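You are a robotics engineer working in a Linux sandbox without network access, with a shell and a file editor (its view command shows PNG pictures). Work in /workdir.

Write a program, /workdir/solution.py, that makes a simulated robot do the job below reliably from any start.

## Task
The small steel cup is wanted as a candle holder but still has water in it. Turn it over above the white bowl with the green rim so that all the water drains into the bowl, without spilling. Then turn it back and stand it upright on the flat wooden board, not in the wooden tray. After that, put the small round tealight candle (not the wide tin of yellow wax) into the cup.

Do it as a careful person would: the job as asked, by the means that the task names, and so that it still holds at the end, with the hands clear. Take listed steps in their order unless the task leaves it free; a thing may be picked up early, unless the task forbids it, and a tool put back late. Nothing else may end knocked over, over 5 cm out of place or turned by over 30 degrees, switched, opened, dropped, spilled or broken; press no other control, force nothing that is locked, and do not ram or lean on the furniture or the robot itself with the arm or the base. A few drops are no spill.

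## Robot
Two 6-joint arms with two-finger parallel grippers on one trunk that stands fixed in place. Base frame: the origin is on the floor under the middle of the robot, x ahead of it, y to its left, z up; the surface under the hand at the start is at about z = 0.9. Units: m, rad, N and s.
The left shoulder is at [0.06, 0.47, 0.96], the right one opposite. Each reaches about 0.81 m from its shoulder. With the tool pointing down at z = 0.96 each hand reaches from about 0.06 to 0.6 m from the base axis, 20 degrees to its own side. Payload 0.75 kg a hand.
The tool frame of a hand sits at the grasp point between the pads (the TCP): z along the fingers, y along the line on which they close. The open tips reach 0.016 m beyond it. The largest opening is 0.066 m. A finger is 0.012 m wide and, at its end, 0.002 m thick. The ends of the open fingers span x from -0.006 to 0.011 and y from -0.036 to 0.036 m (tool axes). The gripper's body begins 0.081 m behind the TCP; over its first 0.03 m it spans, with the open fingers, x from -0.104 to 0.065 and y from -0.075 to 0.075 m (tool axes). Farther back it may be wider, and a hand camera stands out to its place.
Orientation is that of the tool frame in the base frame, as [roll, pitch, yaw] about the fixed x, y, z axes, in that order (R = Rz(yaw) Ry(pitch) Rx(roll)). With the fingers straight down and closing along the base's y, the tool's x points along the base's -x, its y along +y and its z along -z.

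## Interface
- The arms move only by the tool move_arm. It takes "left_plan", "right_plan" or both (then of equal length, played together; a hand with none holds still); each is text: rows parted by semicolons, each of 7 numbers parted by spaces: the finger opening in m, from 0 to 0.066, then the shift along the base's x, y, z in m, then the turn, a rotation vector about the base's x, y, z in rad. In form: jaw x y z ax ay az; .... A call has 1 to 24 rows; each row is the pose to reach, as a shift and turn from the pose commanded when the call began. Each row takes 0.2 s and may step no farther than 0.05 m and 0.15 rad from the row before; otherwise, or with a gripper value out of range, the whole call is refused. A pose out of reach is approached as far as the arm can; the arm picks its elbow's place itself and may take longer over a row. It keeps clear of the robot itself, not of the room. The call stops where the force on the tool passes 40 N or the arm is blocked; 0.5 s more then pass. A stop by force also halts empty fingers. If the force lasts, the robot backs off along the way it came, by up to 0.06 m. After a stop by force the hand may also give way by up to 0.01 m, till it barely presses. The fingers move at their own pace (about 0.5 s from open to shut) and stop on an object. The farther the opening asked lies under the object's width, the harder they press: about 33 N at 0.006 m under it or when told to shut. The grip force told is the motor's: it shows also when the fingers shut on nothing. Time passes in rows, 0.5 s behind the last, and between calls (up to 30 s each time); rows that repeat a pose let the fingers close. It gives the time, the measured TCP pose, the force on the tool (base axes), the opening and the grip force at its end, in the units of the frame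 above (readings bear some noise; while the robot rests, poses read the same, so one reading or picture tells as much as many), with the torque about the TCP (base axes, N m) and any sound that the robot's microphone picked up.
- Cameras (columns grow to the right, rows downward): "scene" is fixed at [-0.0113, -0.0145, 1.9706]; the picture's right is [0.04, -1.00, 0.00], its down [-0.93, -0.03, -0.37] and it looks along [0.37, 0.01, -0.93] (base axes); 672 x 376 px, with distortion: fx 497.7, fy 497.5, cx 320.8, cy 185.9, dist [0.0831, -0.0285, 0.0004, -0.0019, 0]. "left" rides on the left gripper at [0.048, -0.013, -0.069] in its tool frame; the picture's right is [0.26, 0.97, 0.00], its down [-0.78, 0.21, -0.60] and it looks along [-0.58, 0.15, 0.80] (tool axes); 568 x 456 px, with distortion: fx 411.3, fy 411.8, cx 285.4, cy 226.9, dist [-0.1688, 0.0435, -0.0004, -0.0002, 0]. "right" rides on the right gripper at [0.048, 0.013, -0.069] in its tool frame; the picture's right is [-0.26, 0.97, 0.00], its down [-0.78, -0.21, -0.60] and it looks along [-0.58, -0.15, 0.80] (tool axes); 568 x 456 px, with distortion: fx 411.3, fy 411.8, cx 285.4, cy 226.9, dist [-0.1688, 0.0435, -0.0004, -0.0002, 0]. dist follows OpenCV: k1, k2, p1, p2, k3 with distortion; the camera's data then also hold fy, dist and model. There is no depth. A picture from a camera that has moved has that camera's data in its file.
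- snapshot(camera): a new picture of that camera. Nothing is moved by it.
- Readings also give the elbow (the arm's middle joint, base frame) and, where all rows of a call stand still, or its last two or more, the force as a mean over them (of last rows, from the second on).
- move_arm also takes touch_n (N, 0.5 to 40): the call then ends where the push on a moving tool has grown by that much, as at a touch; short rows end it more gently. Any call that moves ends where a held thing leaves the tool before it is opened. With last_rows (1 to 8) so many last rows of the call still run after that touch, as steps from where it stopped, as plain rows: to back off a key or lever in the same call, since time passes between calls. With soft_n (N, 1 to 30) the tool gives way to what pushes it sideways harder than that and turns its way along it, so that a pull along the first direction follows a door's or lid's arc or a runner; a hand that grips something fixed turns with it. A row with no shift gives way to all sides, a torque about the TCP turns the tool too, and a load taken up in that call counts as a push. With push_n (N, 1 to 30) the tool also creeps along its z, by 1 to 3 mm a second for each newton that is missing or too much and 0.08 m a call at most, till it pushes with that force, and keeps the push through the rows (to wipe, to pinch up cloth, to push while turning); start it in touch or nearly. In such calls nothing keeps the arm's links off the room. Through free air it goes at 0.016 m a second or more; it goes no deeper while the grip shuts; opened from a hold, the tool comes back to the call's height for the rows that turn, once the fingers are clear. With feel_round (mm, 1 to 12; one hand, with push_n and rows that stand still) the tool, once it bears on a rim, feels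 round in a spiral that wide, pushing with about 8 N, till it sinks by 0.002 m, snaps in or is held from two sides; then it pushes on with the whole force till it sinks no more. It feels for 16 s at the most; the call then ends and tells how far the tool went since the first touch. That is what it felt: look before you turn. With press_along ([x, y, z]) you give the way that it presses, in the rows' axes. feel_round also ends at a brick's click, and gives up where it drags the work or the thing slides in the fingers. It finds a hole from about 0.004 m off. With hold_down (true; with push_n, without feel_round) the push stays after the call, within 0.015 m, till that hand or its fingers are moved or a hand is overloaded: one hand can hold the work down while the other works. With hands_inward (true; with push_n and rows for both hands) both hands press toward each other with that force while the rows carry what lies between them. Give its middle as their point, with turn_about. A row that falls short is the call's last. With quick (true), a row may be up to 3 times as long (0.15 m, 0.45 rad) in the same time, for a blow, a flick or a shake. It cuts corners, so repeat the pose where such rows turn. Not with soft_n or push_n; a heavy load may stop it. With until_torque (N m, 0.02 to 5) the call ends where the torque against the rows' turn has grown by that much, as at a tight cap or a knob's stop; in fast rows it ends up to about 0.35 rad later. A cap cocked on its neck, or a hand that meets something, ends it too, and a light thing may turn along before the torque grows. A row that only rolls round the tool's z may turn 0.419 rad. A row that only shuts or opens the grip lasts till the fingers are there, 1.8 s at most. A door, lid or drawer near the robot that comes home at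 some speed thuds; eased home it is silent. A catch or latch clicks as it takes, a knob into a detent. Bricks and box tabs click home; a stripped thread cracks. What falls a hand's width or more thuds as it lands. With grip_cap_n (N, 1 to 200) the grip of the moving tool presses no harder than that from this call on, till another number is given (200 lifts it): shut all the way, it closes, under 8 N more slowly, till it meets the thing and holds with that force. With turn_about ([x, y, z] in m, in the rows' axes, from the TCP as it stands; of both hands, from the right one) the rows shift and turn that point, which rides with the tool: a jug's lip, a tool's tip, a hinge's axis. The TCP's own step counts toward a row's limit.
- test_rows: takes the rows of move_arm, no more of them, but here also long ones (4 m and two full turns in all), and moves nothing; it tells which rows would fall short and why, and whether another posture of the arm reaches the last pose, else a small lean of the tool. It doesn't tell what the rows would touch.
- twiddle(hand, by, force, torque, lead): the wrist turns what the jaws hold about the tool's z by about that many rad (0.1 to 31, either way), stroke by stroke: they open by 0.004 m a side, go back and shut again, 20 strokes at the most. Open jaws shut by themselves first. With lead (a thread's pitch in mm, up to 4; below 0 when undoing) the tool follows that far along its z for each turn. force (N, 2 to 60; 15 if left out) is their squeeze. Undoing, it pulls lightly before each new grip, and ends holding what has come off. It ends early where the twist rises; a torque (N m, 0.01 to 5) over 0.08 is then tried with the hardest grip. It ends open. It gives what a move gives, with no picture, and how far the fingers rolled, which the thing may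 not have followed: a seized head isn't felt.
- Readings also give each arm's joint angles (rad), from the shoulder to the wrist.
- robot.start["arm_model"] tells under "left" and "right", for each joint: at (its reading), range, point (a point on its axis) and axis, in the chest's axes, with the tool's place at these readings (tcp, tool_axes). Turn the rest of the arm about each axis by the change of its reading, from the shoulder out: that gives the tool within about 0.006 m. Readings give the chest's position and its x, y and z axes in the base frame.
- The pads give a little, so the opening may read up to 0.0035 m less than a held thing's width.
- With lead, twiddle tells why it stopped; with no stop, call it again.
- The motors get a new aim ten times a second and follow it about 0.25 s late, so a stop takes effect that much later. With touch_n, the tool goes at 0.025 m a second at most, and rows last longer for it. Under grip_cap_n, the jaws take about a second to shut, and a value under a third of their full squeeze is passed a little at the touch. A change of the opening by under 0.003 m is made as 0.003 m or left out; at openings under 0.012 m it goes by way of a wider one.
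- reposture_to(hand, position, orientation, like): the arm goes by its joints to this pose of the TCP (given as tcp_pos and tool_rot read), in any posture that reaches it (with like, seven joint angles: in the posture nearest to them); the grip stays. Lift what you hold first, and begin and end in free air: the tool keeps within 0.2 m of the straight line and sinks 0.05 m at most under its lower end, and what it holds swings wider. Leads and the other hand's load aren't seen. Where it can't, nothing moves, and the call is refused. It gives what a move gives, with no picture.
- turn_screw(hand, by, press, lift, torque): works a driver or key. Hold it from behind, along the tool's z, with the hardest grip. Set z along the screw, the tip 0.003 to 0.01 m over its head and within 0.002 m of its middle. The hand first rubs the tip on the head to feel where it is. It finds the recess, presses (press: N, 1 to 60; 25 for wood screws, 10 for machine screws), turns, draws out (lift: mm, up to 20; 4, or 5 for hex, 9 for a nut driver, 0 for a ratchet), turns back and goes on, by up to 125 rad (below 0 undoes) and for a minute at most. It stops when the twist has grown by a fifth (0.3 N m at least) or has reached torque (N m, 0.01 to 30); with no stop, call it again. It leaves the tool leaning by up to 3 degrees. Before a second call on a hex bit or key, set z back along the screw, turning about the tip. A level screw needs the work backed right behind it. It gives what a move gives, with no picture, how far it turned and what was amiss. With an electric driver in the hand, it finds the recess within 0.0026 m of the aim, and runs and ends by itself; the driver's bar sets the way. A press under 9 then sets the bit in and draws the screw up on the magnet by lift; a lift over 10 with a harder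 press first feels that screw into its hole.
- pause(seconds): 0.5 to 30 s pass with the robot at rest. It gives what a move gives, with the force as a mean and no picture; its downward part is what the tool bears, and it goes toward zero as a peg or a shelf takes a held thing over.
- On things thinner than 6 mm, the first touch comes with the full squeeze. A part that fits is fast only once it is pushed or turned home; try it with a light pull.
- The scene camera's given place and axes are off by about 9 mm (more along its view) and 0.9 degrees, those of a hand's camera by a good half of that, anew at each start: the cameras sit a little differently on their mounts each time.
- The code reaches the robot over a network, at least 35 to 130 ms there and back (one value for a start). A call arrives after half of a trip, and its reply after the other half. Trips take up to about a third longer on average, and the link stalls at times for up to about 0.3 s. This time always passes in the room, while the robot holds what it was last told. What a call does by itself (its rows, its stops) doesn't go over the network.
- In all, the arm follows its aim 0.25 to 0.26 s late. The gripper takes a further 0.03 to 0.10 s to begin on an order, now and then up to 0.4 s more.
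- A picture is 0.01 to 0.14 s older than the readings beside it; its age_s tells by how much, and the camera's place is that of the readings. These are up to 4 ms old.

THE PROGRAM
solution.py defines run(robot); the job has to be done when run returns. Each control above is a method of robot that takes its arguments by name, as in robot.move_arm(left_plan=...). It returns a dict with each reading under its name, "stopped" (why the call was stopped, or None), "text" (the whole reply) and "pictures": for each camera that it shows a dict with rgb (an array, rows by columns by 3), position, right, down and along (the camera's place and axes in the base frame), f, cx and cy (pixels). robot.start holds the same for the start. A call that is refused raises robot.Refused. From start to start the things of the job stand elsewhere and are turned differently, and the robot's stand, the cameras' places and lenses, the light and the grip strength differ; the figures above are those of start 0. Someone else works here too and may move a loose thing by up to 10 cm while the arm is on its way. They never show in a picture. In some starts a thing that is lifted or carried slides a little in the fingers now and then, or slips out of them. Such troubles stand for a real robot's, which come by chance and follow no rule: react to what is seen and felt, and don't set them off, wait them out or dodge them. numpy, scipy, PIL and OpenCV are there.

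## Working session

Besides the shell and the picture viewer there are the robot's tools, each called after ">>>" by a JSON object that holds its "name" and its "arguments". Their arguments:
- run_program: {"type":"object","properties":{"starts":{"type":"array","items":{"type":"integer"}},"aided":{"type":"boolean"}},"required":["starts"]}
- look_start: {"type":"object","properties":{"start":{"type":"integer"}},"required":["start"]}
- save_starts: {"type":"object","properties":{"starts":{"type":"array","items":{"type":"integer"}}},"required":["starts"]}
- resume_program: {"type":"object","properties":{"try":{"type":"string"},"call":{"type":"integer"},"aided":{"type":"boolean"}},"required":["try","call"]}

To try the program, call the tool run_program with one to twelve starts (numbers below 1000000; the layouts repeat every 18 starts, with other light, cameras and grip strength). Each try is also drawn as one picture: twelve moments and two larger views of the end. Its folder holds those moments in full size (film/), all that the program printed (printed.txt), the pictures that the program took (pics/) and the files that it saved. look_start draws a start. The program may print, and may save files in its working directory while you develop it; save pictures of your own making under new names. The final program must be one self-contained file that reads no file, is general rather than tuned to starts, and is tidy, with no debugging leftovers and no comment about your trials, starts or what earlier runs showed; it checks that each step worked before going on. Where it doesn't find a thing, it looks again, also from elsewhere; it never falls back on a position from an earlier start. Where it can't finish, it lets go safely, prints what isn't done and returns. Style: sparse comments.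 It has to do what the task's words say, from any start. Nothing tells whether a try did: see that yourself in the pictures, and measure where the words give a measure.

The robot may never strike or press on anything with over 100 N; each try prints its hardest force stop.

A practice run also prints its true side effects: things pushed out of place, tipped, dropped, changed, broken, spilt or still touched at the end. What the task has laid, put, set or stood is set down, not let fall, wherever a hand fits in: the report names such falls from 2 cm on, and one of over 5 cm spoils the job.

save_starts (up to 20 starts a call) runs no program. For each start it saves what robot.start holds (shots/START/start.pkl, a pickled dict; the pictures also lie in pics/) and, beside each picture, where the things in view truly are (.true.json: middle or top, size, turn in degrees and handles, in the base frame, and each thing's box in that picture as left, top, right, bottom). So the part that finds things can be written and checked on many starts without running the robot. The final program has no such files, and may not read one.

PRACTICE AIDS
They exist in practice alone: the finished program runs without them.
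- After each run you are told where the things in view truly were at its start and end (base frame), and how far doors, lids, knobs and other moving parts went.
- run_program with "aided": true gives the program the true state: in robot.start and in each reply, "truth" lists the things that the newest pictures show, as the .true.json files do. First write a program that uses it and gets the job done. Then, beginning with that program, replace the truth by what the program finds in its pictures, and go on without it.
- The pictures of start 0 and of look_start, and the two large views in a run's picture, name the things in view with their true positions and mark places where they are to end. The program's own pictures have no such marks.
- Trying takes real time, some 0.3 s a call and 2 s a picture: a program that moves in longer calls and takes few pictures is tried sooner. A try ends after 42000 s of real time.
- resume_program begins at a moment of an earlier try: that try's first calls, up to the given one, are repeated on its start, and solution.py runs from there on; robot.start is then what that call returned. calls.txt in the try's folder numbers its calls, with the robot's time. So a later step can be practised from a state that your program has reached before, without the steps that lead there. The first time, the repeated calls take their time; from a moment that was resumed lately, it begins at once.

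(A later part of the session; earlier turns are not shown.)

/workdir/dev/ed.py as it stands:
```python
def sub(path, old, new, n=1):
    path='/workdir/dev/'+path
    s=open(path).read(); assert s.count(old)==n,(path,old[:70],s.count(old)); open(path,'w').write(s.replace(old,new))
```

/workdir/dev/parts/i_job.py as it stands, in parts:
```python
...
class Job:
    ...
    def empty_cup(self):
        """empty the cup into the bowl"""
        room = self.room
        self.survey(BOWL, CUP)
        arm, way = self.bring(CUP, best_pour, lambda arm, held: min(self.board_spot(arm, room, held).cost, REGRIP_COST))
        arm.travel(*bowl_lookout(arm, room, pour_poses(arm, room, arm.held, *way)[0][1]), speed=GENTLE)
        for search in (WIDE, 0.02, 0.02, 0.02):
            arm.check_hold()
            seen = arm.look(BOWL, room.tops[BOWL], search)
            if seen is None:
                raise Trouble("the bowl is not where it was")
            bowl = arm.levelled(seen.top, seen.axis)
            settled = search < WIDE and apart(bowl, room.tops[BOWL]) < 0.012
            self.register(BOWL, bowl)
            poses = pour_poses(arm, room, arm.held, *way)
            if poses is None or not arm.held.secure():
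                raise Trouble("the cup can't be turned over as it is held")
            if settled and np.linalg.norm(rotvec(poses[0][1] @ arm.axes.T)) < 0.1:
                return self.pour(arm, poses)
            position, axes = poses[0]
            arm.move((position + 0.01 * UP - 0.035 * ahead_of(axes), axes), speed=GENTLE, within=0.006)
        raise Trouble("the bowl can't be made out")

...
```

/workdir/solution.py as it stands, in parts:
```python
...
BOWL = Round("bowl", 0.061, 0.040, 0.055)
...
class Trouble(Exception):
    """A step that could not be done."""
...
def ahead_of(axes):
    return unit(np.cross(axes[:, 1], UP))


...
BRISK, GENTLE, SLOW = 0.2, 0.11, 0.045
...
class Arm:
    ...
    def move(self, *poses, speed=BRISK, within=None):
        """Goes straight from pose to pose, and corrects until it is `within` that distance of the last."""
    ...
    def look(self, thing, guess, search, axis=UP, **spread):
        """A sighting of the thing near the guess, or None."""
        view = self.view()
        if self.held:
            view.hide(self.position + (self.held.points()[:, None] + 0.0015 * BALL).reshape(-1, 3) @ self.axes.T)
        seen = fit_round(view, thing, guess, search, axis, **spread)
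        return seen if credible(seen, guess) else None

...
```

```bash
cd /workdir/dev && cat parts/e_kin.py parts/f_room.py parts/g_arm.py
```

```text
# ---------------------------------------------------------------- the arm's geometry

def tool_axes(heading, pitch, roll=0.0):
    """The tool pointing along a heading, pitched down from level and rolled about its own z."""
    return turn(UP, heading) @ turn([0, 1, 0], np.pi / 2 + pitch) @ turn(UP, roll)


def swing(start, end):
    """The least turn that takes one direction to another."""
    normal = np.cross(start, end)
    return turn(unit(normal), np.arctan2(np.linalg.norm(normal), start @ end))


def ahead_of(axes):
    return unit(np.cross(axes[:, 1], UP))


def eased(count):
    share = np.arange(1, count + 1) / count
    return share * share * (3 - 2 * share)


JOINT_RANGE = np.array([[-2.4, -0.1, 0.5, -2.8, 0.25, -2.8], [2.4, 2.7, 2.6, 2.8, 2.0, 2.8]])
SPAN = 0.585


class Linkage:
    """Elbow-up kinematics. Joints: heading, upper arm's rise, elbow's bend, forearm roll, wrist bend, hand roll."""

    def __init__(self, model, chest):
        points = np.array(model["point"])
        self.shoulder = points[1] + np.round(chest, 2)
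        self.upper = np.linalg.norm(points[3] - points[1])
        self.fore = np.linalg.norm(points[5] - points[3])
        self.hand = np.linalg.norm(np.array(model["tcp"]) - points[5])

    def heading(self, point):
        return np.arctan2(point[1] - self.shoulder[1], point[0] - self.shoulder[0])

    def joints(self, position, axes):
        wrist = position - self.hand * axes[:, 2] - self.shoulder
        span = np.clip(np.linalg.norm(wrist), 0.05, self.upper + self.fore - 1e-6)
        heading = np.arctan2(wrist[1], wrist[0])
        bend = np.arccos((span ** 2 - self.upper ** 2 - self.fore ** 2) / (2 * self.upper * self.fore))
        rise = np.arctan2(wrist[2], np.hypot(*wrist[:2]))
        rise += np.arctan2(self.fore * np.sin(bend), self.upper + self.fore * np.cos(bend))
        m = tool_axes(heading, bend - rise).T @ axes
        return np.array([heading, rise, bend, np.arctan2(m[1, 2], m[0, 2]),
                         np.arccos(np.clip(m[2, 2], -1, 1)), np.arctan2(m[2, 1], -m[2, 0])])

    def strain(self, position, axes):
        """0 for an easy posture, 1 at the end of a joint's range, infinite beyond."""
        joints = self.joints(position, axes)
        slack = np.minimum(joints - JOINT_RANGE[0], JOINT_RANGE[1] - joints).min()
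        return np.inf if slack < 0 else max(1 - slack / 0.3, 0) ** 2

    def within_reach(self, position, axes):
        """The position, drawn in on its level as far as the arm's length demands."""
        wrist = position - self.hand * axes[:, 2] - self.shoulder
        excess = np.hypot(*wrist[:2]) - np.sqrt(max(SPAN ** 2 - wrist[2] ** 2, 0.01))
        return position - max(excess, 0) * unit(wrist * [1, 1, 0])

    def links(self, joints):
        """Elbow, wrist, TCP and the tool's axes."""
        heading, rise, bend, twist, flex, roll = joints
        forearm = tool_axes(heading, bend - rise)
        elbow = self.shoulder + self.upper * tool_axes(heading, -rise)[:, 2]
        wrist = elbow + self.fore * forearm[:, 2]
        axes = forearm @ turn(UP, twist) @ turn([0, 1, 0], flex) @ turn(UP, roll)
        return elbow, wrist, wrist + self.hand * axes[:, 2], axes


def block(xs, ys, zs):
    """Points over a box, about 0.025 apart."""
    spans = [np.linspace(a, b, int(np.ceil(abs(b - a) / 0.025)) + 1) for a, b in (xs, ys, zs)]
    return np.stack(np.meshgrid(*spans), -1).reshape(-1, 3)


def finger(opening, side):
    back = np.repeat(np.linspace(0, 0.097, 11), 4)
    half = np.tile([-1, 1, -1, 1], 11) * (0.005 + 0.2 * back)
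    thick = np.tile([0, 0, 1, 1], 11) * (0.0015 + 0.42 * back)
    return np.c_[0.004 + half, side * (opening / 2 + thick), 0.016 - back]


HAND_BODY = (block((-0.04, 0.04), (-0.078, 0.078), (-0.111, -0.081)),
             block((-0.115, -0.03), (-0.025, 0.025), (-0.15, -0.081)),
             block((0.04, 0.074), (-0.033, 0.033), (-0.099, -0.063)),
             np.concatenate([0.045 * ring(8) - UP * back for back in (0.13, 0.165, 0.2, 0.235)]))


def hand_parts(opening):
    """Convex parts of the hand as points in the tool frame."""
    return (finger(opening, -1), finger(opening, 1)) + HAND_BODY


def round_points(thing, top, axis=UP):
    across = unit(np.cross(axis, [0.1, 1, 0]))
    around = ring(12)[:, :2] @ [across, np.cross(axis, across)]
    return np.r_[top + thing.radius * around, top + thing.foot * around - thing.height * axis]


# The point of the tool that is brought onto a thing's axis, and how far under the thing's top.
GRIPS = {CUP: (np.array([0.003, 0, 0.002]), 0.020), TEALIGHT: (np.array([0.0045, 0, 0.016]), 0.011)}
FLATTEST = {CUP: 0.7, TEALIGHT: 0.98}  # the least pitch at which the hand clears the table


class Held:
    """A thing in the fingers: its top and axis in the tool frame, and the tool's axes for setting it down.

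    These keep it upright, or so nearly that it settles on its foot. Failing that, they lay it crosswise."""

    def __init__(self, thing, top, axis):
        self.thing, self.top, self.axis = thing, top, axis
        self.pitch = np.arctan2(-axis[2], -axis[0])
        self.stands = 0.2 < self.pitch < 2.2
        if self.stands:
            self.stance = tool_axes(0, max(self.pitch, FLATTEST[thing]))
        else:
            level = self.pitch + 1.45 if axis[0] < 0 else self.pitch % (2 * np.pi) - 1.45
            self.stance = tool_axes(np.pi / 2, np.clip(level, FLATTEST[thing], 2.25))

    def pose(self, top, heading):
        axes = turn(UP, heading) @ self.stance
        return top - axes @ self.top, axes

    def points(self):
        return round_points(self.thing, self.top, self.axis)

    def secure(self):
        pad, planned = GRIPS[self.thing]
        depth = (self.top - pad) @ self.axis
        return 0.3 * planned < depth < 1.7 * planned and np.linalg.norm(self.top - depth * self.axis - pad) < 0.01


# ---------------------------------------------------------------- what stands in the way

def board_margin(board, points):
    """How far inside the board's edges the points lie."""
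    local = (points[..., :2] - board.top[:2]) @ turn(UP, board.yaw)[:2, :2]
    return (BOARD_SIZE / 2 - np.abs(local)).min(-1)


def distance_to(mask):
    """How far each cell is outside the mask; below zero inside it."""
    outside, inside = (cv2.distanceTransform(part.astype(np.uint8), cv2.DIST_L2, 5) for part in (~mask, mask))
    return (outside - inside) * CELL


class Room:
    """Where the things of the job are, and how far each spot of the map is from the clutter around them."""

    def __init__(self):
        self.tops = {}
        self.board = None
        self.origin = MAP[0, 0]
        self.bare = self.low = self.tall = None

    def chart(self, view):
        table, things = find_clutter(view)
        known = board_margin(self.board, MAP) > -0.012
        for thing, top in self.tops.items():
            known |= np.linalg.norm(MAP - top[:2], axis=-1) < thing.radius + 0.025
        things &= ~known
        self.origin = MAP[0, 0]
        self.bare = distance_to(~table | things)
        self.low = distance_to(opened(things, 5))
        self.tall = distance_to(opened(things & (MAP_X > BACK)[:, None], 11))

    def shift(self, by):
        self.tops = {thing: top + by for thing, top in self.tops.items()}
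        self.board = Board(self.board.top + by, self.board.yaw)
        self.origin = self.origin + by[:2]

    def floor(self, point):
        return np.r_[point[:2], self.board.top[2] if board_margin(self.board, point) > 0 else TABLE]

    def inside(self, point, vessel):
        return vessel in self.tops and apart(point, self.tops[vessel]) < vessel.radius

    def lookup(self, chart, points):
        cells = (points[:, :2] - self.origin) / CELL
        return ndimage.map_coordinates(chart, cells.T, order=0, mode="nearest")

    def gaps(self, points, without):
        """For each obstacle, how far the points are beside it and above it."""
        layers = [(np.zeros(len(points)), TABLE),
                  (-board_margin(self.board, points), self.board.top[2]),
                  (self.lookup(self.low, points), TABLE + 0.06),
                  (self.lookup(self.tall, points), TABLE + 0.35)]
        layers += [(np.linalg.norm((points - top)[:, :2], axis=1) - thing.radius, top[2])
                   for thing, top in self.tops.items() if thing not in without]
        return np.array([beside for beside, _ in layers]), np.array([points[:, 2] - top for _, top in layers])

    def crowding(self, points, *without):
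        """From 0 with room to spare to over 1 at a touch. Being close above the table or the board doesn't count."""
        beside, above = self.gaps(points, without)
        clear = min(np.maximum(beside, above)[2:].min(), beside[1, above[1] < 0].min(initial=1))
        return max(1 - clear / 0.035, 0) ** 2

    def headroom(self, points, margin, *without):
        """The least height of the points over anything that is within `margin` of them sideways."""
        beside, above = self.gaps(points, without)
        return above[beside < margin].min()


# ---------------------------------------------------------------- moving an arm

CARRY = 1.04
BRISK, GENTLE, SLOW = 0.2, 0.11, 0.045
TOUCHING, BORNE = 9, 16  # upward forces, as read, of a hand that meets something and of one that rests on it
BALL = np.r_[ring(8), [UP, -UP]]


class Arm:
    """Moves by joint paths, aiming each joint past its goal by what friction holds back."""

    def __init__(self, robot, side):
        self.robot, self.side = robot, side
        self.linkage = Linkage(robot.start["arm_model"][side], robot.start["chest position"])
        self.read(robot.start)
        self.aim = self.joints.copy()
        self.learnt = np.zeros((2, 6))
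        self.mount = np.zeros(3)
        self.window = 1 if side == "left" else -1  # the side of the tool's y on which the camera sees past a load
        self.jaw = OPEN
        self.held = None
        self.source = None  # where the held thing's top was, and the heading from which it was taken

    def read(self, reply):
        self.position = np.array(reply[self.side + "_tcp_pos"], float)
        self.axes = Rotation.from_euler("xyz", reply[self.side + "_tool_rot"]).as_matrix()
        self.width = float(reply[self.side + "_grip_width"])
        self.lift = float(reply[self.side + "_wrist_force"][2])
        self.joints = self.linkage.joints(self.position, self.axes)

    def friction(self, joints):
        """Reading minus aim of each joint while it rises and while it falls."""
        lever = apart(self.linkage.links(joints)[1], self.linkage.shoulder)
        return np.array([[-0.003, -0.072 * lever, 0.003, -0.004, -0.010, -0.005],
                         [0.003, 0.008, 0.021, 0.004, 0.005, 0.005]])

    def resting_aim(self):
        """The aim under which no joint creeps."""
        return self.joints - (self.friction(self.joints) + self.learnt).mean(0)

    def send(self, aims, **options):
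        poses = [self.linkage.links(self.aim)[2:] + (self.aim,)]
        for aim in aims:
            (before, was, last), (position, axes) = poses[-1], self.linkage.links(aim)[2:]
            parts = int(max(np.linalg.norm(position - before) / 0.047, np.linalg.norm(rotvec(axes @ was.T)) / 0.14)) + 1
            for step in np.linspace(last, aim, parts + 1)[1:]:
                poses.append(self.linkage.links(step)[2:] + (step,))
        for first in range(0, len(poses) - 1, 24):
            (origin, base, _), *part = poses[first:first + 25]
            rows = [np.r_[self.jaw, position - origin, rotvec(axes @ base.T)] for position, axes, _ in part]
            plan = "; ".join(" ".join(f"{value:.5f}" for value in row) for row in rows)
            reply = self.robot.move_arm(**{self.side + "_plan": plan}, **options)
            self.read(reply)
            self.aim = part[-1][2]
            if reply["stopped"]:
                self.aim = self.resting_aim()
                raise Trouble(f"the {self.side} arm {reply['stopped']}")
            if self.held and self.empty():
                raise Trouble(f"the {self.held.thing.name} is not in the fingers")

    def follow(self, path, learn=True):
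        at, lag = self.joints, self.joints - self.aim
        sense = np.zeros(6)
        aims = []
        for joints in path:
            moved = np.abs(joints - at) > 0.0015
            sense = np.where(moved, np.sign(joints - at), sense)
            at = np.where(moved, joints, at)
            rising, falling = self.friction(joints) + self.learnt
            lag = np.where(sense > 0, rising, np.where(sense < 0, falling, lag))
            aims.append(joints - lag)
        self.send(aims)
        if learn and self.lift < BORNE:
            found = np.clip(self.joints - self.aim - self.friction(self.joints), -0.025, 0.025)
            self.learnt = np.where([sense > 0, sense < 0], found, self.learnt)

    def line(self, start, end, speed):
        shift, spin = end[0] - start[0], rotvec(end[1] @ start[1].T)
        seconds = 1.5 * max(np.linalg.norm(shift) / speed, np.linalg.norm(spin) / min(5 * speed, 0.65))
        poses = [(start[0] + share * shift, turn(spin, share) @ start[1]) for share in eased(int(seconds / 0.2) + 2)]
        path = np.array([self.linkage.joints(self.linkage.within_reach(*pose), pose[1]) for pose in poses])
        if np.abs(np.diff(path[:, 5])).max() > np.pi:  # the hand has to roll the long way round
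            path[:, 5] = np.linspace(path[0, 5], path[-1, 5], len(path))
        return list(path)

    def move(self, *poses, speed=BRISK, within=None):
        """Goes straight from pose to pose, and corrects until it is `within` that distance of the last."""
        path = []
        for start, end in zip(((self.position, self.axes),) + poses, poses):
            leg = self.line(start, end, speed)
            if path and len(path) + len(leg) > 22:
                self.follow(path)
                path = []
            path += leg
        self.follow(path)
        goal = self.linkage.links(path[-1])[2]
        for _ in range(3):
            if within is None or np.linalg.norm(self.position - goal) < within or self.lift > BORNE:
                break
            self.follow(path[-1:])
        if np.linalg.norm(self.position - goal) > 0.03:
            raise Trouble(f"the {self.side} arm is held back")

    def check_reach(self, position, axes):
        if apart(self.linkage.within_reach(position, axes), position) > 0.006:
            raise Trouble(f"the {self.side} arm can't reach that far")

    def travel(self, position, axes, speed=BRISK, within=None):
        """Goes to a pose, above everything low on the table."""
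        poses = [(position, axes)]
        if apart(position, self.position) > 0.03:
            if position[2] < CARRY - 0.012:
                poses.insert(0, (np.r_[position[:2], CARRY], axes))
            if self.position[2] < CARRY - 0.012:
                poses.insert(0, (np.r_[self.position[:2], CARRY], self.axes))
        self.move(*poses, speed=speed, within=within)

    def lower(self, depth):
        """Sinks in small steps until something bears the hand; tells whether it does."""
        first, *rest = (self.linkage.joints(self.position - drop * UP, self.axes) for drop in np.arange(0.005, depth, 0.005))
        self.follow([first], learn=False)
        lead, heights = self.aim - first, [self.position[2]]
        for joints in rest:
            self.send([joints + lead])
            heights.append(self.position[2])
            if len(heights) > 2 and heights[-3] - heights[-1] < 0.005 and self.lift > TOUCHING:
                return True
        return False

    def grip(self, opening, force=200):
        self.held = None
        if opening != self.jaw or abs(opening - self.width) > 0.003:
            if np.abs(self.resting_aim() - self.aim).max() > 0.003:
                self.send([self.resting_aim()])
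            self.jaw = opening
            self.send([self.aim], grip_cap_n=force)

    def empty(self):
        return self.width < 0.008

    def park(self, speed):
        """Rests above its own side of the table, keeping a load upright; tells whether it had to move."""
        home = self.linkage.shoulder + [0.24, 0, 0.2], tool_axes(0, np.pi / 2)
        if self.held:
            home = np.r_[self.linkage.shoulder[:2] * [1, 0.8] + [0.26, 0], CARRY], self.held.stance
        if np.linalg.norm(self.position - home[0]) < 0.03:
            return False
        self.travel(*home, speed=speed)
        return True

    def points(self, position, axes, opening, held=None):
        """The hand, what it holds and the forearm's underside at a pose."""
        elbow, wrist = self.linkage.links(self.linkage.joints(position, axes))[:2]
        hand = np.concatenate(hand_parts(opening) + ((held.points(),) if held else ()))
        return np.r_[position + hand @ axes.T, np.linspace(wrist, elbow, 8) - 0.04 * UP]

    def hide_from(self, view):
        elbow, wrist = self.linkage.links(self.joints)[:2]
        for part in hand_parts(self.width) + ((self.held.points(),) if self.held else ()):
            view.hide(((self.position + part @ self.axes.T)[:, None] + 0.015 * BALL).reshape(-1, 3))
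        for a, b in ((self.linkage.shoulder, elbow), (elbow, wrist)):
            view.hide(np.r_[a + 0.06 * BALL, b + 0.06 * BALL])

    def picture(self):
        return View(self.robot.snapshot(camera=self.side)["pictures"][self.side])

    def calibrate(self):
        view = self.picture()
        view.position, view.axes = (view.position - self.position) @ self.axes, self.axes.T @ view.axes
        offset, share = fit_mount(view, self.width)
        if share > 0.5:
            self.mount = offset
        return share > 0.5

    def view(self):
        view = self.picture()
        view.position = view.position + self.axes @ self.mount
        for side in (-1, 1):
            view.hide(self.position + finger(self.width, side) @ self.axes.T)
        return view

    def look(self, thing, guess, search, axis=UP, **spread):
        """A sighting of the thing near the guess, or None."""
        view = self.view()
        if self.held:
            view.hide(self.position + (self.held.points()[:, None] + 0.0015 * BALL).reshape(-1, 3) @ self.axes.T)
        seen = fit_round(view, thing, guess, search, axis, **spread)
        return seen if credible(seen, guess) else None

    def check_hold(self):
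        """Measures how the thing lies in the fingers, where it may have slid or swung."""
        held, view, closing = self.held, self.view(), self.axes[:, 1]
        top, axis = self.position + self.axes @ held.top, self.axes @ held.axis
        # The tealight is too squat for its lean to show.
        sightings = [fit_round(view, held.thing, top, 0.014, axis, lean=0.15 if held.thing is CUP else 0.03)]
        if held.thing is CUP and sightings[0].support < 0.8:
            pad = self.position + self.axes @ GRIPS[held.thing][0]
            for swung in (turn(closing, angle) for angle in 0.6 * spread(2)):
                sightings.append(fit_round(view, held.thing, pad + swung @ (top - pad) - 0.008 * UP, 0.022, swung @ axis))
        sightings = [seen for seen in sightings if credible(seen, top)
                     and abs((seen.top - self.position) @ closing) < 0.006 and abs(seen.axis @ closing) < 0.2]
        if sightings:
            seen = max(sightings, key=lambda seen: seen.support - 4 * np.linalg.norm(seen.top - top))
            axis = seen.axis if seen.axis @ axis < np.cos(0.09) else axis
            self.held = Held(held.thing, (seen.top - self.position) @ self.axes, axis @ self.axes)

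    def levelled(self, point, up):
        """Where a point truly is, given how the upright shows: the hand's readings leave out some lean."""
        return self.position + swing(up, UP) @ (point - self.position)
```

```bash
cd /workdir/dev && cat build.sh devlog.py show.sh brief.py ed.py; ls /workdir /workdir/dev
```

```text
#!/bin/sh
# build.sh        -> dev/sol.py ; build.sh dev -> solution.py with logging ; build.sh final -> clean solution.py
cd /workdir/dev; cat parts/*.py > sol.py
[ "$1" = dev ] && cat sol.py devlog.py > ../solution.py
[ "$1" = final ] && cp sol.py ../solution.py
python3 -c "import sol"


# ======== development logging
import pickle as _pk, time as _tm
_L = {"n": 0, "fits": [], "f": open("log.txt", "w"), "clock": 0, "truth": None, "scenes": []}
np.set_printoptions(precision=1, suppress=True, linewidth=200)
def _log(*a):
    print(f"[{_L['n']} {_L['clock']:.0f}s]", *a, file=_L["f"], flush=True)
class _Proxy:
    def __init__(s, r): s.r = r; s.start = r.start; s.Refused = r.Refused
    def __getattr__(s, k):
        def call(**kw):
            o = getattr(s.r, k)(**kw); _L["n"] += 1; _L["last"] = o; _L["clock"] = o.get("clock", _L["clock"])
            if o.get("truth"): _L["truth"] = o["truth"]
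            if o.get("stopped"): _log("STOPPED", o["stopped"])
            if "heard" in o.get("text", "") and k != "snapshot": _log("HEARD", o["text"][o["text"].index("heard"):].split("\n")[0][:60])
            if k == "snapshot" and kw["camera"] == "scene": _L["scenes"].append((_L["n"], o["pictures"]["scene"], o.get("truth")))
            return o
        return call
def _truth(name):
    for t in _L["truth"] or []:
        if name in t["name"] and "centre" in t: return f"true {t['centre']} tilt {t.get('tilt')}"
    return ""
_fit = fit_round
def fit_round(view, thing, guess, search, axis=UP, **kw):
    s = _fit(view, thing, guess, search, axis, **kw)
    _log("fit", thing.name, (s.top * 1000).round(), "off", (s.top - guess) * 1000, "axis", np.degrees(s.axis[:2]), f"sup {s.support:.2f} shown {s.shown:.2f}", _truth(thing.name))
    _L["fits"].append(dict(n=_L["n"], view=dict(vars(view)), thing=thing.name, guess=guess, search=search, axis=axis, kw=kw, seen=tuple(s)))
    return s
def _wrap(cls, name, show):
    old = getattr(cls, name)
    def new(self, *a, **k):
        try:
            r = old(self, *a, **k)
        except Trouble as t:
            _log(name, "TROUBLE", t); raise
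        m = show(self, r, *a, **k)
        if m: _log(name, m)
        return r
    setattr(cls, name, new)
def _mv(s, r, *p, **k):
    e = (s.position - p[-1][0]) * 1000
    return f"{s.side[0]} to {(p[-1][0] * 1000).round()} err {e} rot {np.degrees(np.linalg.norm(rotvec(s.axes @ p[-1][1].T))):.1f} w {s.width * 1000:.1f}" + (f" within {k['within']}" if k.get("within") else "")
_wrap(Arm, "move", _mv)
_wrap(Arm, "lower", lambda s, r, *a: f"{r} z {s.position[2] * 1000:.1f} bottom {(s.position + s.axes @ s.held.top)[2] * 1000 - s.held.thing.height * 1000:.1f}")
_wrap(Arm, "grip", lambda s, r, *a: f"{a} w {s.width * 1000:.1f} at {s.position * 1000}")
_wrap(Arm, "calibrate", lambda s, r: f"{r} {s.mount * 1000}")
_wrap(Arm, "check_hold", lambda arm, r: f"top {arm.held.top * 1000} pitch {np.degrees(arm.held.pitch):.0f} w {arm.width * 1000:.1f} secure {arm.held.secure()}")
_wrap(Job, "notice", lambda s, r, v, t, *a: f"{a} {getattr(t, 'name', 'board')} {r} {((s.room.board.top if t is Board else s.room.tops[t]) * 1000).round() if r else ''} {_truth(getattr(t, 'name', 'board'))}")
_wrap(Job, "register", lambda s, r, *a: f"{s.shift * 1000}")
_wrap(Job, "inspect", lambda s, r, v, t: v.fixed and f"{getattr(t, 'name', 'board')} {r}")
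_wrap(Job, "settle", lambda s, r, t, seen: f"SETTLE {t.name} {(seen.top * 1000).round()} az {np.degrees(np.arctan2(seen.axis[1], seen.axis[0])):.0f} tilt {np.degrees(np.arccos(seen.axis[2])):.0f} sup {seen.support:.2f} upset {t in s.upset} {_truth(t.name)}")
_wrap(Job, "lose", lambda s, r, *a: "LOST")
_pick = Job.pick
def _p(s, arm, thing, stance, heading):
    _log("PICK", arm.side, thing.name, f"pitch {np.degrees(np.arcsin(-stance[2, 2])):.0f} slew {np.degrees(heading - arm.linkage.heading(s.room.tops[thing])):.0f}")
    return _pick(s, arm, thing, stance, heading)
Job.pick = _p
_grip = Arm.grip
def _g(s, opening, force=200):
    if s.held and s.held.thing is TEALIGHT and _L["truth"]:
        s.picture(); _log("RELEASE cup", _truth("cup"), "tea", _truth("tealight"), "hold", s.held.top * 1000)
    return _grip(s, opening, force)
Arm.grip = _g
_like = likeness
def likeness(*a):
    r = _like(*a); _log("likeness", round(float(r), 2)); return r
_att = attempt
def attempt(robot, action):
    _log("STEP", getattr(action, "__name__", "")); r = _att(robot, action)
    if not r: _log("FAILED")
    return r
_run = run
def run(robot):
    try:
        _run(_Proxy(robot))
    finally:
        _log("END")
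        _pk.dump(dict(fits=_L["fits"], scenes=_L["scenes"]), open("log.pkl", "wb"))
_lower = Arm.lower
def _lo(s, depth):
    old = s.send
    def send(*a, **k):
        old(*a, **k); _log(f"sink z {s.position[2] * 1000:.1f} w {s.width * 1000:.1f} fz {s.lift} xy {s.position[:2] * 1000}")
    s.send = send
    try: return _lower(s, depth)
    finally: del s.send
Arm.lower = _lo
#!/bin/bash
# show.sh run from to : condensed log
awk -v a=$2 -v b=$3 '{n=substr($1,2)+0; if(n>=a&&n<=b) print}' /workdir/runs/$1/log.txt | grep -v "notice\|likeness\|STEP\|grip (0.066" | awk '/ fit /{k=$1; s=0; for(i=1;i<=NF;i++) if($i=="sup") s=$(i+1); if(k!=pk){if(best)print best; best=$0; bs=s; pk=k} else if(s>bs){best=$0;bs=s}; next} {if(best)print best; best=""; pk=""; print}' | tr -s ' ' | cut -c1-170
import sys,re,glob
for run in sorted(glob.glob('/workdir/runs/'+sys.argv[1]+'*')):
    L=open(run+'/log.txt').read().split('\n');out=[];last=None
    for i,l in enumerate(L):
        n=l.split(' ')[0][1:]
        if 'PICK' in l: out.append(n+':'+l.split('PICK ')[1].replace('pitch ','').replace('slew ','').replace('right','R').replace('left','L'));last=None
        elif 'INJECT' in l: out.append(n+':INJ '+l.split('INJECT')[1][:12])
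        elif 'SETTLE' in l and 'upset True' in l: out.append(n+':'+l.split('SETTLE')[1].replace('upset True ',''))
        elif 'FAILED' in l: out.append(n+':FAIL')
        elif 'STOPPED' in l: out.append(n+':STOP '+l.split('):')[-1][:30])
        elif 'HEARD' in l: out.append(n+':'+l.split('HEARD')[1])
        elif 'check_hold top' in l:
            t=[float(x) for x in l.split('top [')[1].split(']')[0].split()]
            if last and sum((a-b)**2 for a,b in zip(t,last))**.5>5: out.append(f'{n}:slide {last}->{t}')
            last=t
        elif 'RELEASE' in l: out.append(n+':rel '+' '.join(re.findall(r'\[0\..*?\] tilt \d+',l)))
        elif 'lower' in l: out.append(n+':lower '+l.split('bottom')[-1])
    print(run.split('/')[-1],' | '.join(out))
def sub(path, old, new, n=1):
    path='/workdir/dev/'+path
    s=open(path).read(); assert s.count(old)==n,(path,old[:70],s.count(old)); open(path,'w').write(s.replace(old,new))
/workdir:
dev
pics
runs
shots
solution.py
start0

/workdir/dev:
best.py
brief.py
build.sh
d_fit_old.txt
d_fit_old2.txt
devlog.py
ed.py
exp_look.py
exp_pour.py
exp_resc.py
exp_slip.py
exp_wick.py
fing.py
fing2.py
fing3.py
fits.py
geo.py
inject.py
logmont.py
mkexp.sh
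mkinj.py
mont.py
parts
parts_v1
rect.py
show.sh
sol.py
t_b.py
t_board.py
t_bowl.py
t_c.py
t_chart.py
t_chart2.py
t_chg.py
t_choice.py
t_dim.py
t_fit.py
t_hand.py
t_in.py
t_ins.py
t_lie.py
t_moved.py
t_one.py
t_pert.py
t_plan.py
t_reach.py
t_reach2.py
t_rim.py
t_scene.py
t_side.py
t_tea.py
t_tea2.py
t_tmp.py
t_wax.py
t_wick.py
t_wide.py
wet.py
zoom.py
```

```bash
cd /workdir/dev && cat > /tmp/e.py <<'EOF'
from ed import sub
sub('parts/i_job.py', '''            seen = arm.look(BOWL, room.tops[BOWL], search)
            if seen is None:
                raise Trouble("the bowl is not where it was")
''', '''            seen = arm.look(BOWL, room.tops[BOWL], search)
            if seen is None:
                arm.move((arm.position - 0.035 * ahead_of(arm.axes), arm.axes), speed=GENTLE)
                seen = arm.look(BOWL, room.tops[BOWL], search)
            if seen is None:
                raise Trouble("the bowl is not where it was")
''')
EOF
PYTHONPATH=. python3 /tmp/e.py && ./build.sh dev && tail -5 ../solution.py && awk 'length>120{print FILENAME": "FNR": "length}' parts/*.py
```

```text
        old(*a, **k); _log(f"sink z {s.position[2] * 1000:.1f} w {s.width * 1000:.1f} fz {s.lift} xy {s.position[:2] * 1000}")
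    s.send = send
    try: return _lower(s, depth)
    finally: del s.send
Arm.lower = _lo
parts/g_arm.py: 121: 125
parts/g_arm.py: 200: 122
parts/h_plan.py: 81: 122
parts/i_job.py: 95: 123
parts/i_job.py: 513: 126
```

>>> {"name": "run_program", "arguments": {"starts": [21,18,1,17], "aided": true}}

```text
start 21: the program ran to its end; ended at 157 s after 118 calls; force stops 0; side effects: none; picture: runs/033_start21/film.png
truly, at the start (base frame, m): steel cup middle [0.467, 0.26, 0.925], turned -101.0 degrees; soup bowl middle [0.458, 0.113, 0.928], turned 156.0 degrees; dry cheese board middle [0.417, -0.165, 0.91], turned -71.0 degrees; tealight middle [0.285, 0.027, 0.91], turned 68.0 degrees; market tray middle [0.37, -0.5, 0.93], turned 90.0 degrees; felt waxing pad middle [0.33, 0.37, 0.925], turned 97.0 degrees; open board wax tin middle [0.56, -0.73, 0.912], turned -90.0 degrees; cider bottle middle [0.66, -0.29, 0.988], turned 92.0 degrees
truly, at the end (base frame, m): steel cup middle [0.411, -0.132, 0.945], turned -76.0 degrees; soup bowl middle [0.458, 0.113, 0.928], turned 156.0 degrees; dry cheese board middle [0.417, -0.165, 0.91], turned -71.0 degrees; tealight middle [0.411, -0.133, 0.934], turned 47.0 degrees; felt waxing pad middle [0.33, 0.37, 0.925], turned 97.0 degrees; comfrey packet middle [0.48, 0.52, 0.909], turned 86.0 degrees; market tray middle [0.37, -0.5, 0.93], turned 90.0 degrees; cider bottle middle [0.66, -0.29, 0.988], turned 92.0 degrees; soap press lever middle [0.701, 0.4, 1.113], turned to -0.0 degrees (shut 0.0, open 53.0); bottle capper lever middle [0.703, -0.12, 1.244], turned to -0.0 degrees (shut 0.0, open 53.0); cider bottle middle [0.75, -0.29, 0.988], turned 102.0 degrees
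truly, parts that move: soap press lever turns from 0 (shut) to 53 (open) degrees: -0 at the start, -0 to -0 on the way, -0 at the end; bottle capper lever turns from 0 (shut) to 53 (open) degrees: -0 at the start, -0 to -0 on the way, -0 at the end
The job is done.

start 18: the program ran to its end; ended at 136 s after 96 calls; force stops 0; side effects: none; picture: runs/033_start18/film.png
truly, at the start (base frame, m): steel cup middle [0.375, 0.148, 0.925], turned 165.0 degrees; soup bowl middle [0.467, 0.028, 0.928], turned -8.0 degrees; dry cheese board middle [0.452, -0.213, 0.91], turned 6.0 degrees; tealight middle [0.322, -0.05, 0.91], turned -126.0 degrees; felt waxing pad middle [0.41, 0.374, 0.925], turned 97.0 degrees; market tray middle [0.45, -0.496, 0.93], turned 90.0 degrees; comfrey packet middle [0.53, 0.57, 0.909], turned 86.0 degrees
truly, at the end (base frame, m): steel cup middle [0.446, -0.223, 0.945], turned 102.0 degrees; soup bowl middle [0.467, 0.028, 0.928], turned -8.0 degrees; dry cheese board middle [0.452, -0.213, 0.91], turned 6.0 degrees; tealight middle [0.445, -0.222, 0.934], turned -153.0 degrees; market tray middle [0.45, -0.496, 0.93], turned 90.0 degrees; felt waxing pad middle [0.41, 0.374, 0.925], turned 97.0 degrees; comfrey packet middle [0.53, 0.57, 0.909], turned 86.0 degrees; cider bottle middle [0.71, -0.24, 0.988], turned 92.0 degrees; cider bottle middle [0.8, -0.24, 0.988], turned 102.0 degrees
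truly, parts that move: bottle capper lever turns from 0 (shut) to 53 (open) degrees: -0 at the start, -0 to -0 on the way, -0 at the end
The job is done.

start 1: the program ran to its end; ended at 135 s after 98 calls; force stops 0; side effects: none; picture: runs/033_start1/film.png
truly, at the start (base frame, m): steel cup middle [0.389, 0.182, 0.925], turned 178.0 degrees; soup bowl middle [0.545, 0.202, 0.928], turned 122.0 degrees; dry cheese board middle [0.428, -0.168, 0.91], turned -178.0 degrees; tealight middle [0.342, -0.022, 0.91], turned -142.0 degrees; market tray middle [0.449, -0.5, 0.93], turned 90.0 degrees; felt waxing pad middle [0.409, 0.37, 0.925], turned 97.0 degrees; cider bottle middle [0.66, -0.29, 0.988], turned 92.0 degrees
truly, at the end (base frame, m): steel cup middle [0.373, -0.155, 0.945], turned 136.0 degrees; soup bowl middle [0.545, 0.202, 0.928], turned 122.0 degrees; dry cheese board middle [0.428, -0.168, 0.91], turned -178.0 degrees; tealight middle [0.372, -0.156, 0.934], turned -154.0 degrees; market tray middle [0.449, -0.5, 0.93], turned 90.0 degrees; felt waxing pad middle [0.409, 0.37, 0.925], turned 97.0 degrees; comfrey packet middle [0.48, 0.52, 0.909], turned 86.0 degrees; soap press lever middle [0.701, 0.4, 1.113], turned to -0.0 degrees (shut 0.0, open 53.0); cider bottle middle [0.66, -0.29, 0.988], turned 92.0 degrees
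truly, parts that move: soap press lever turns from 0 (shut) to 53 (open) degrees: -0 at the start, -0 to -0 on the way, -0 at the end; bottle capper lever turns from 0 (shut) to 53 (open) degrees: -0 at the start, -0 to -0 on the way, -0 at the end
The job is done.

start 17: the program ran to its end; ended at 172 s after 127 calls; force stops 0; side effects: none; picture: runs/033_start17/film.png
truly, at the start (base frame, m): steel cup middle [0.507, 0.273, 0.925], turned 5.0 degrees; soup bowl middle [0.468, 0.1, 0.928], turned 114.0 degrees; dry cheese board middle [0.392, -0.247, 0.91], turned 4.0 degrees; tealight middle [0.323, -0.105, 0.91], turned -62.0 degrees; market tray middle [0.45, -0.532, 0.93], turned 90.0 degrees; felt waxing pad middle [0.41, 0.338, 0.925], turned 97.0 degrees
truly, at the end (base frame, m): steel cup middle [0.407, -0.245, 0.945], turned -125.0 degrees; soup bowl middle [0.468, 0.1, 0.928], turned 114.0 degrees; dry cheese board middle [0.392, -0.247, 0.91], turned 4.0 degrees; tealight middle [0.407, -0.245, 0.934], turned -83.0 degrees; market tray middle [0.45, -0.532, 0.93], turned 90.0 degrees; felt waxing pad middle [0.41, 0.338, 0.925], turned 97.0 degrees
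truly, parts that move: soap press lever turns from 0 (shut) to 53 (open) degrees: -0 at the start, -0 to -0 on the way, -0 at the end; bottle capper lever turns from 0 (shut) to 53 (open) degrees: -0 at the start, -0 to -0 on the way, -0 at the end
The job is done.
```

```bash
cd /workdir/dev && python3 brief.py 033; ls /workdir/runs/033_start18; cat /workdir/runs/033_start18/printed.txt
```

```text
033_start1 7:L cup 45 30 | 48:lower  914.2 | 57:R tealight 90 0 | 84:rel [0.373, -0.156, 0.945] tilt 0 [0.372, -0.155, 0.97] tilt 3
033_start17 7:L cup 60 60 | 48:lower  899.1 | 53:R cup 68 0 | 79:lower  921.5 | 87:R tealight 90 0 | 113:rel [0.407, -0.245, 0.945] tilt 0 [0.406, -0.244, 0.973] tilt 2
033_start18 6:R cup 45 -30 | 43:lower  924.8 | 51:R tealight 90 0 | 77:rel [0.446, -0.223, 0.945] tilt 0 [0.445, -0.222, 0.969] tilt 1
033_start21 7:L cup 45 -60 | 40:slide [-11.2, -1.1, -13.3]->[-14.8, -0.4, -19.0] | 54:lower  918.1 | 74:R tealight 90 0 | 99:rel [0.411, -0.132, 0.945] tilt 0 [0.413, -0.132, 0.968] tilt 3
calls.txt
film
film.png
log.pkl
log.txt
pics
printed.txt
solution.py
The job is done.
```

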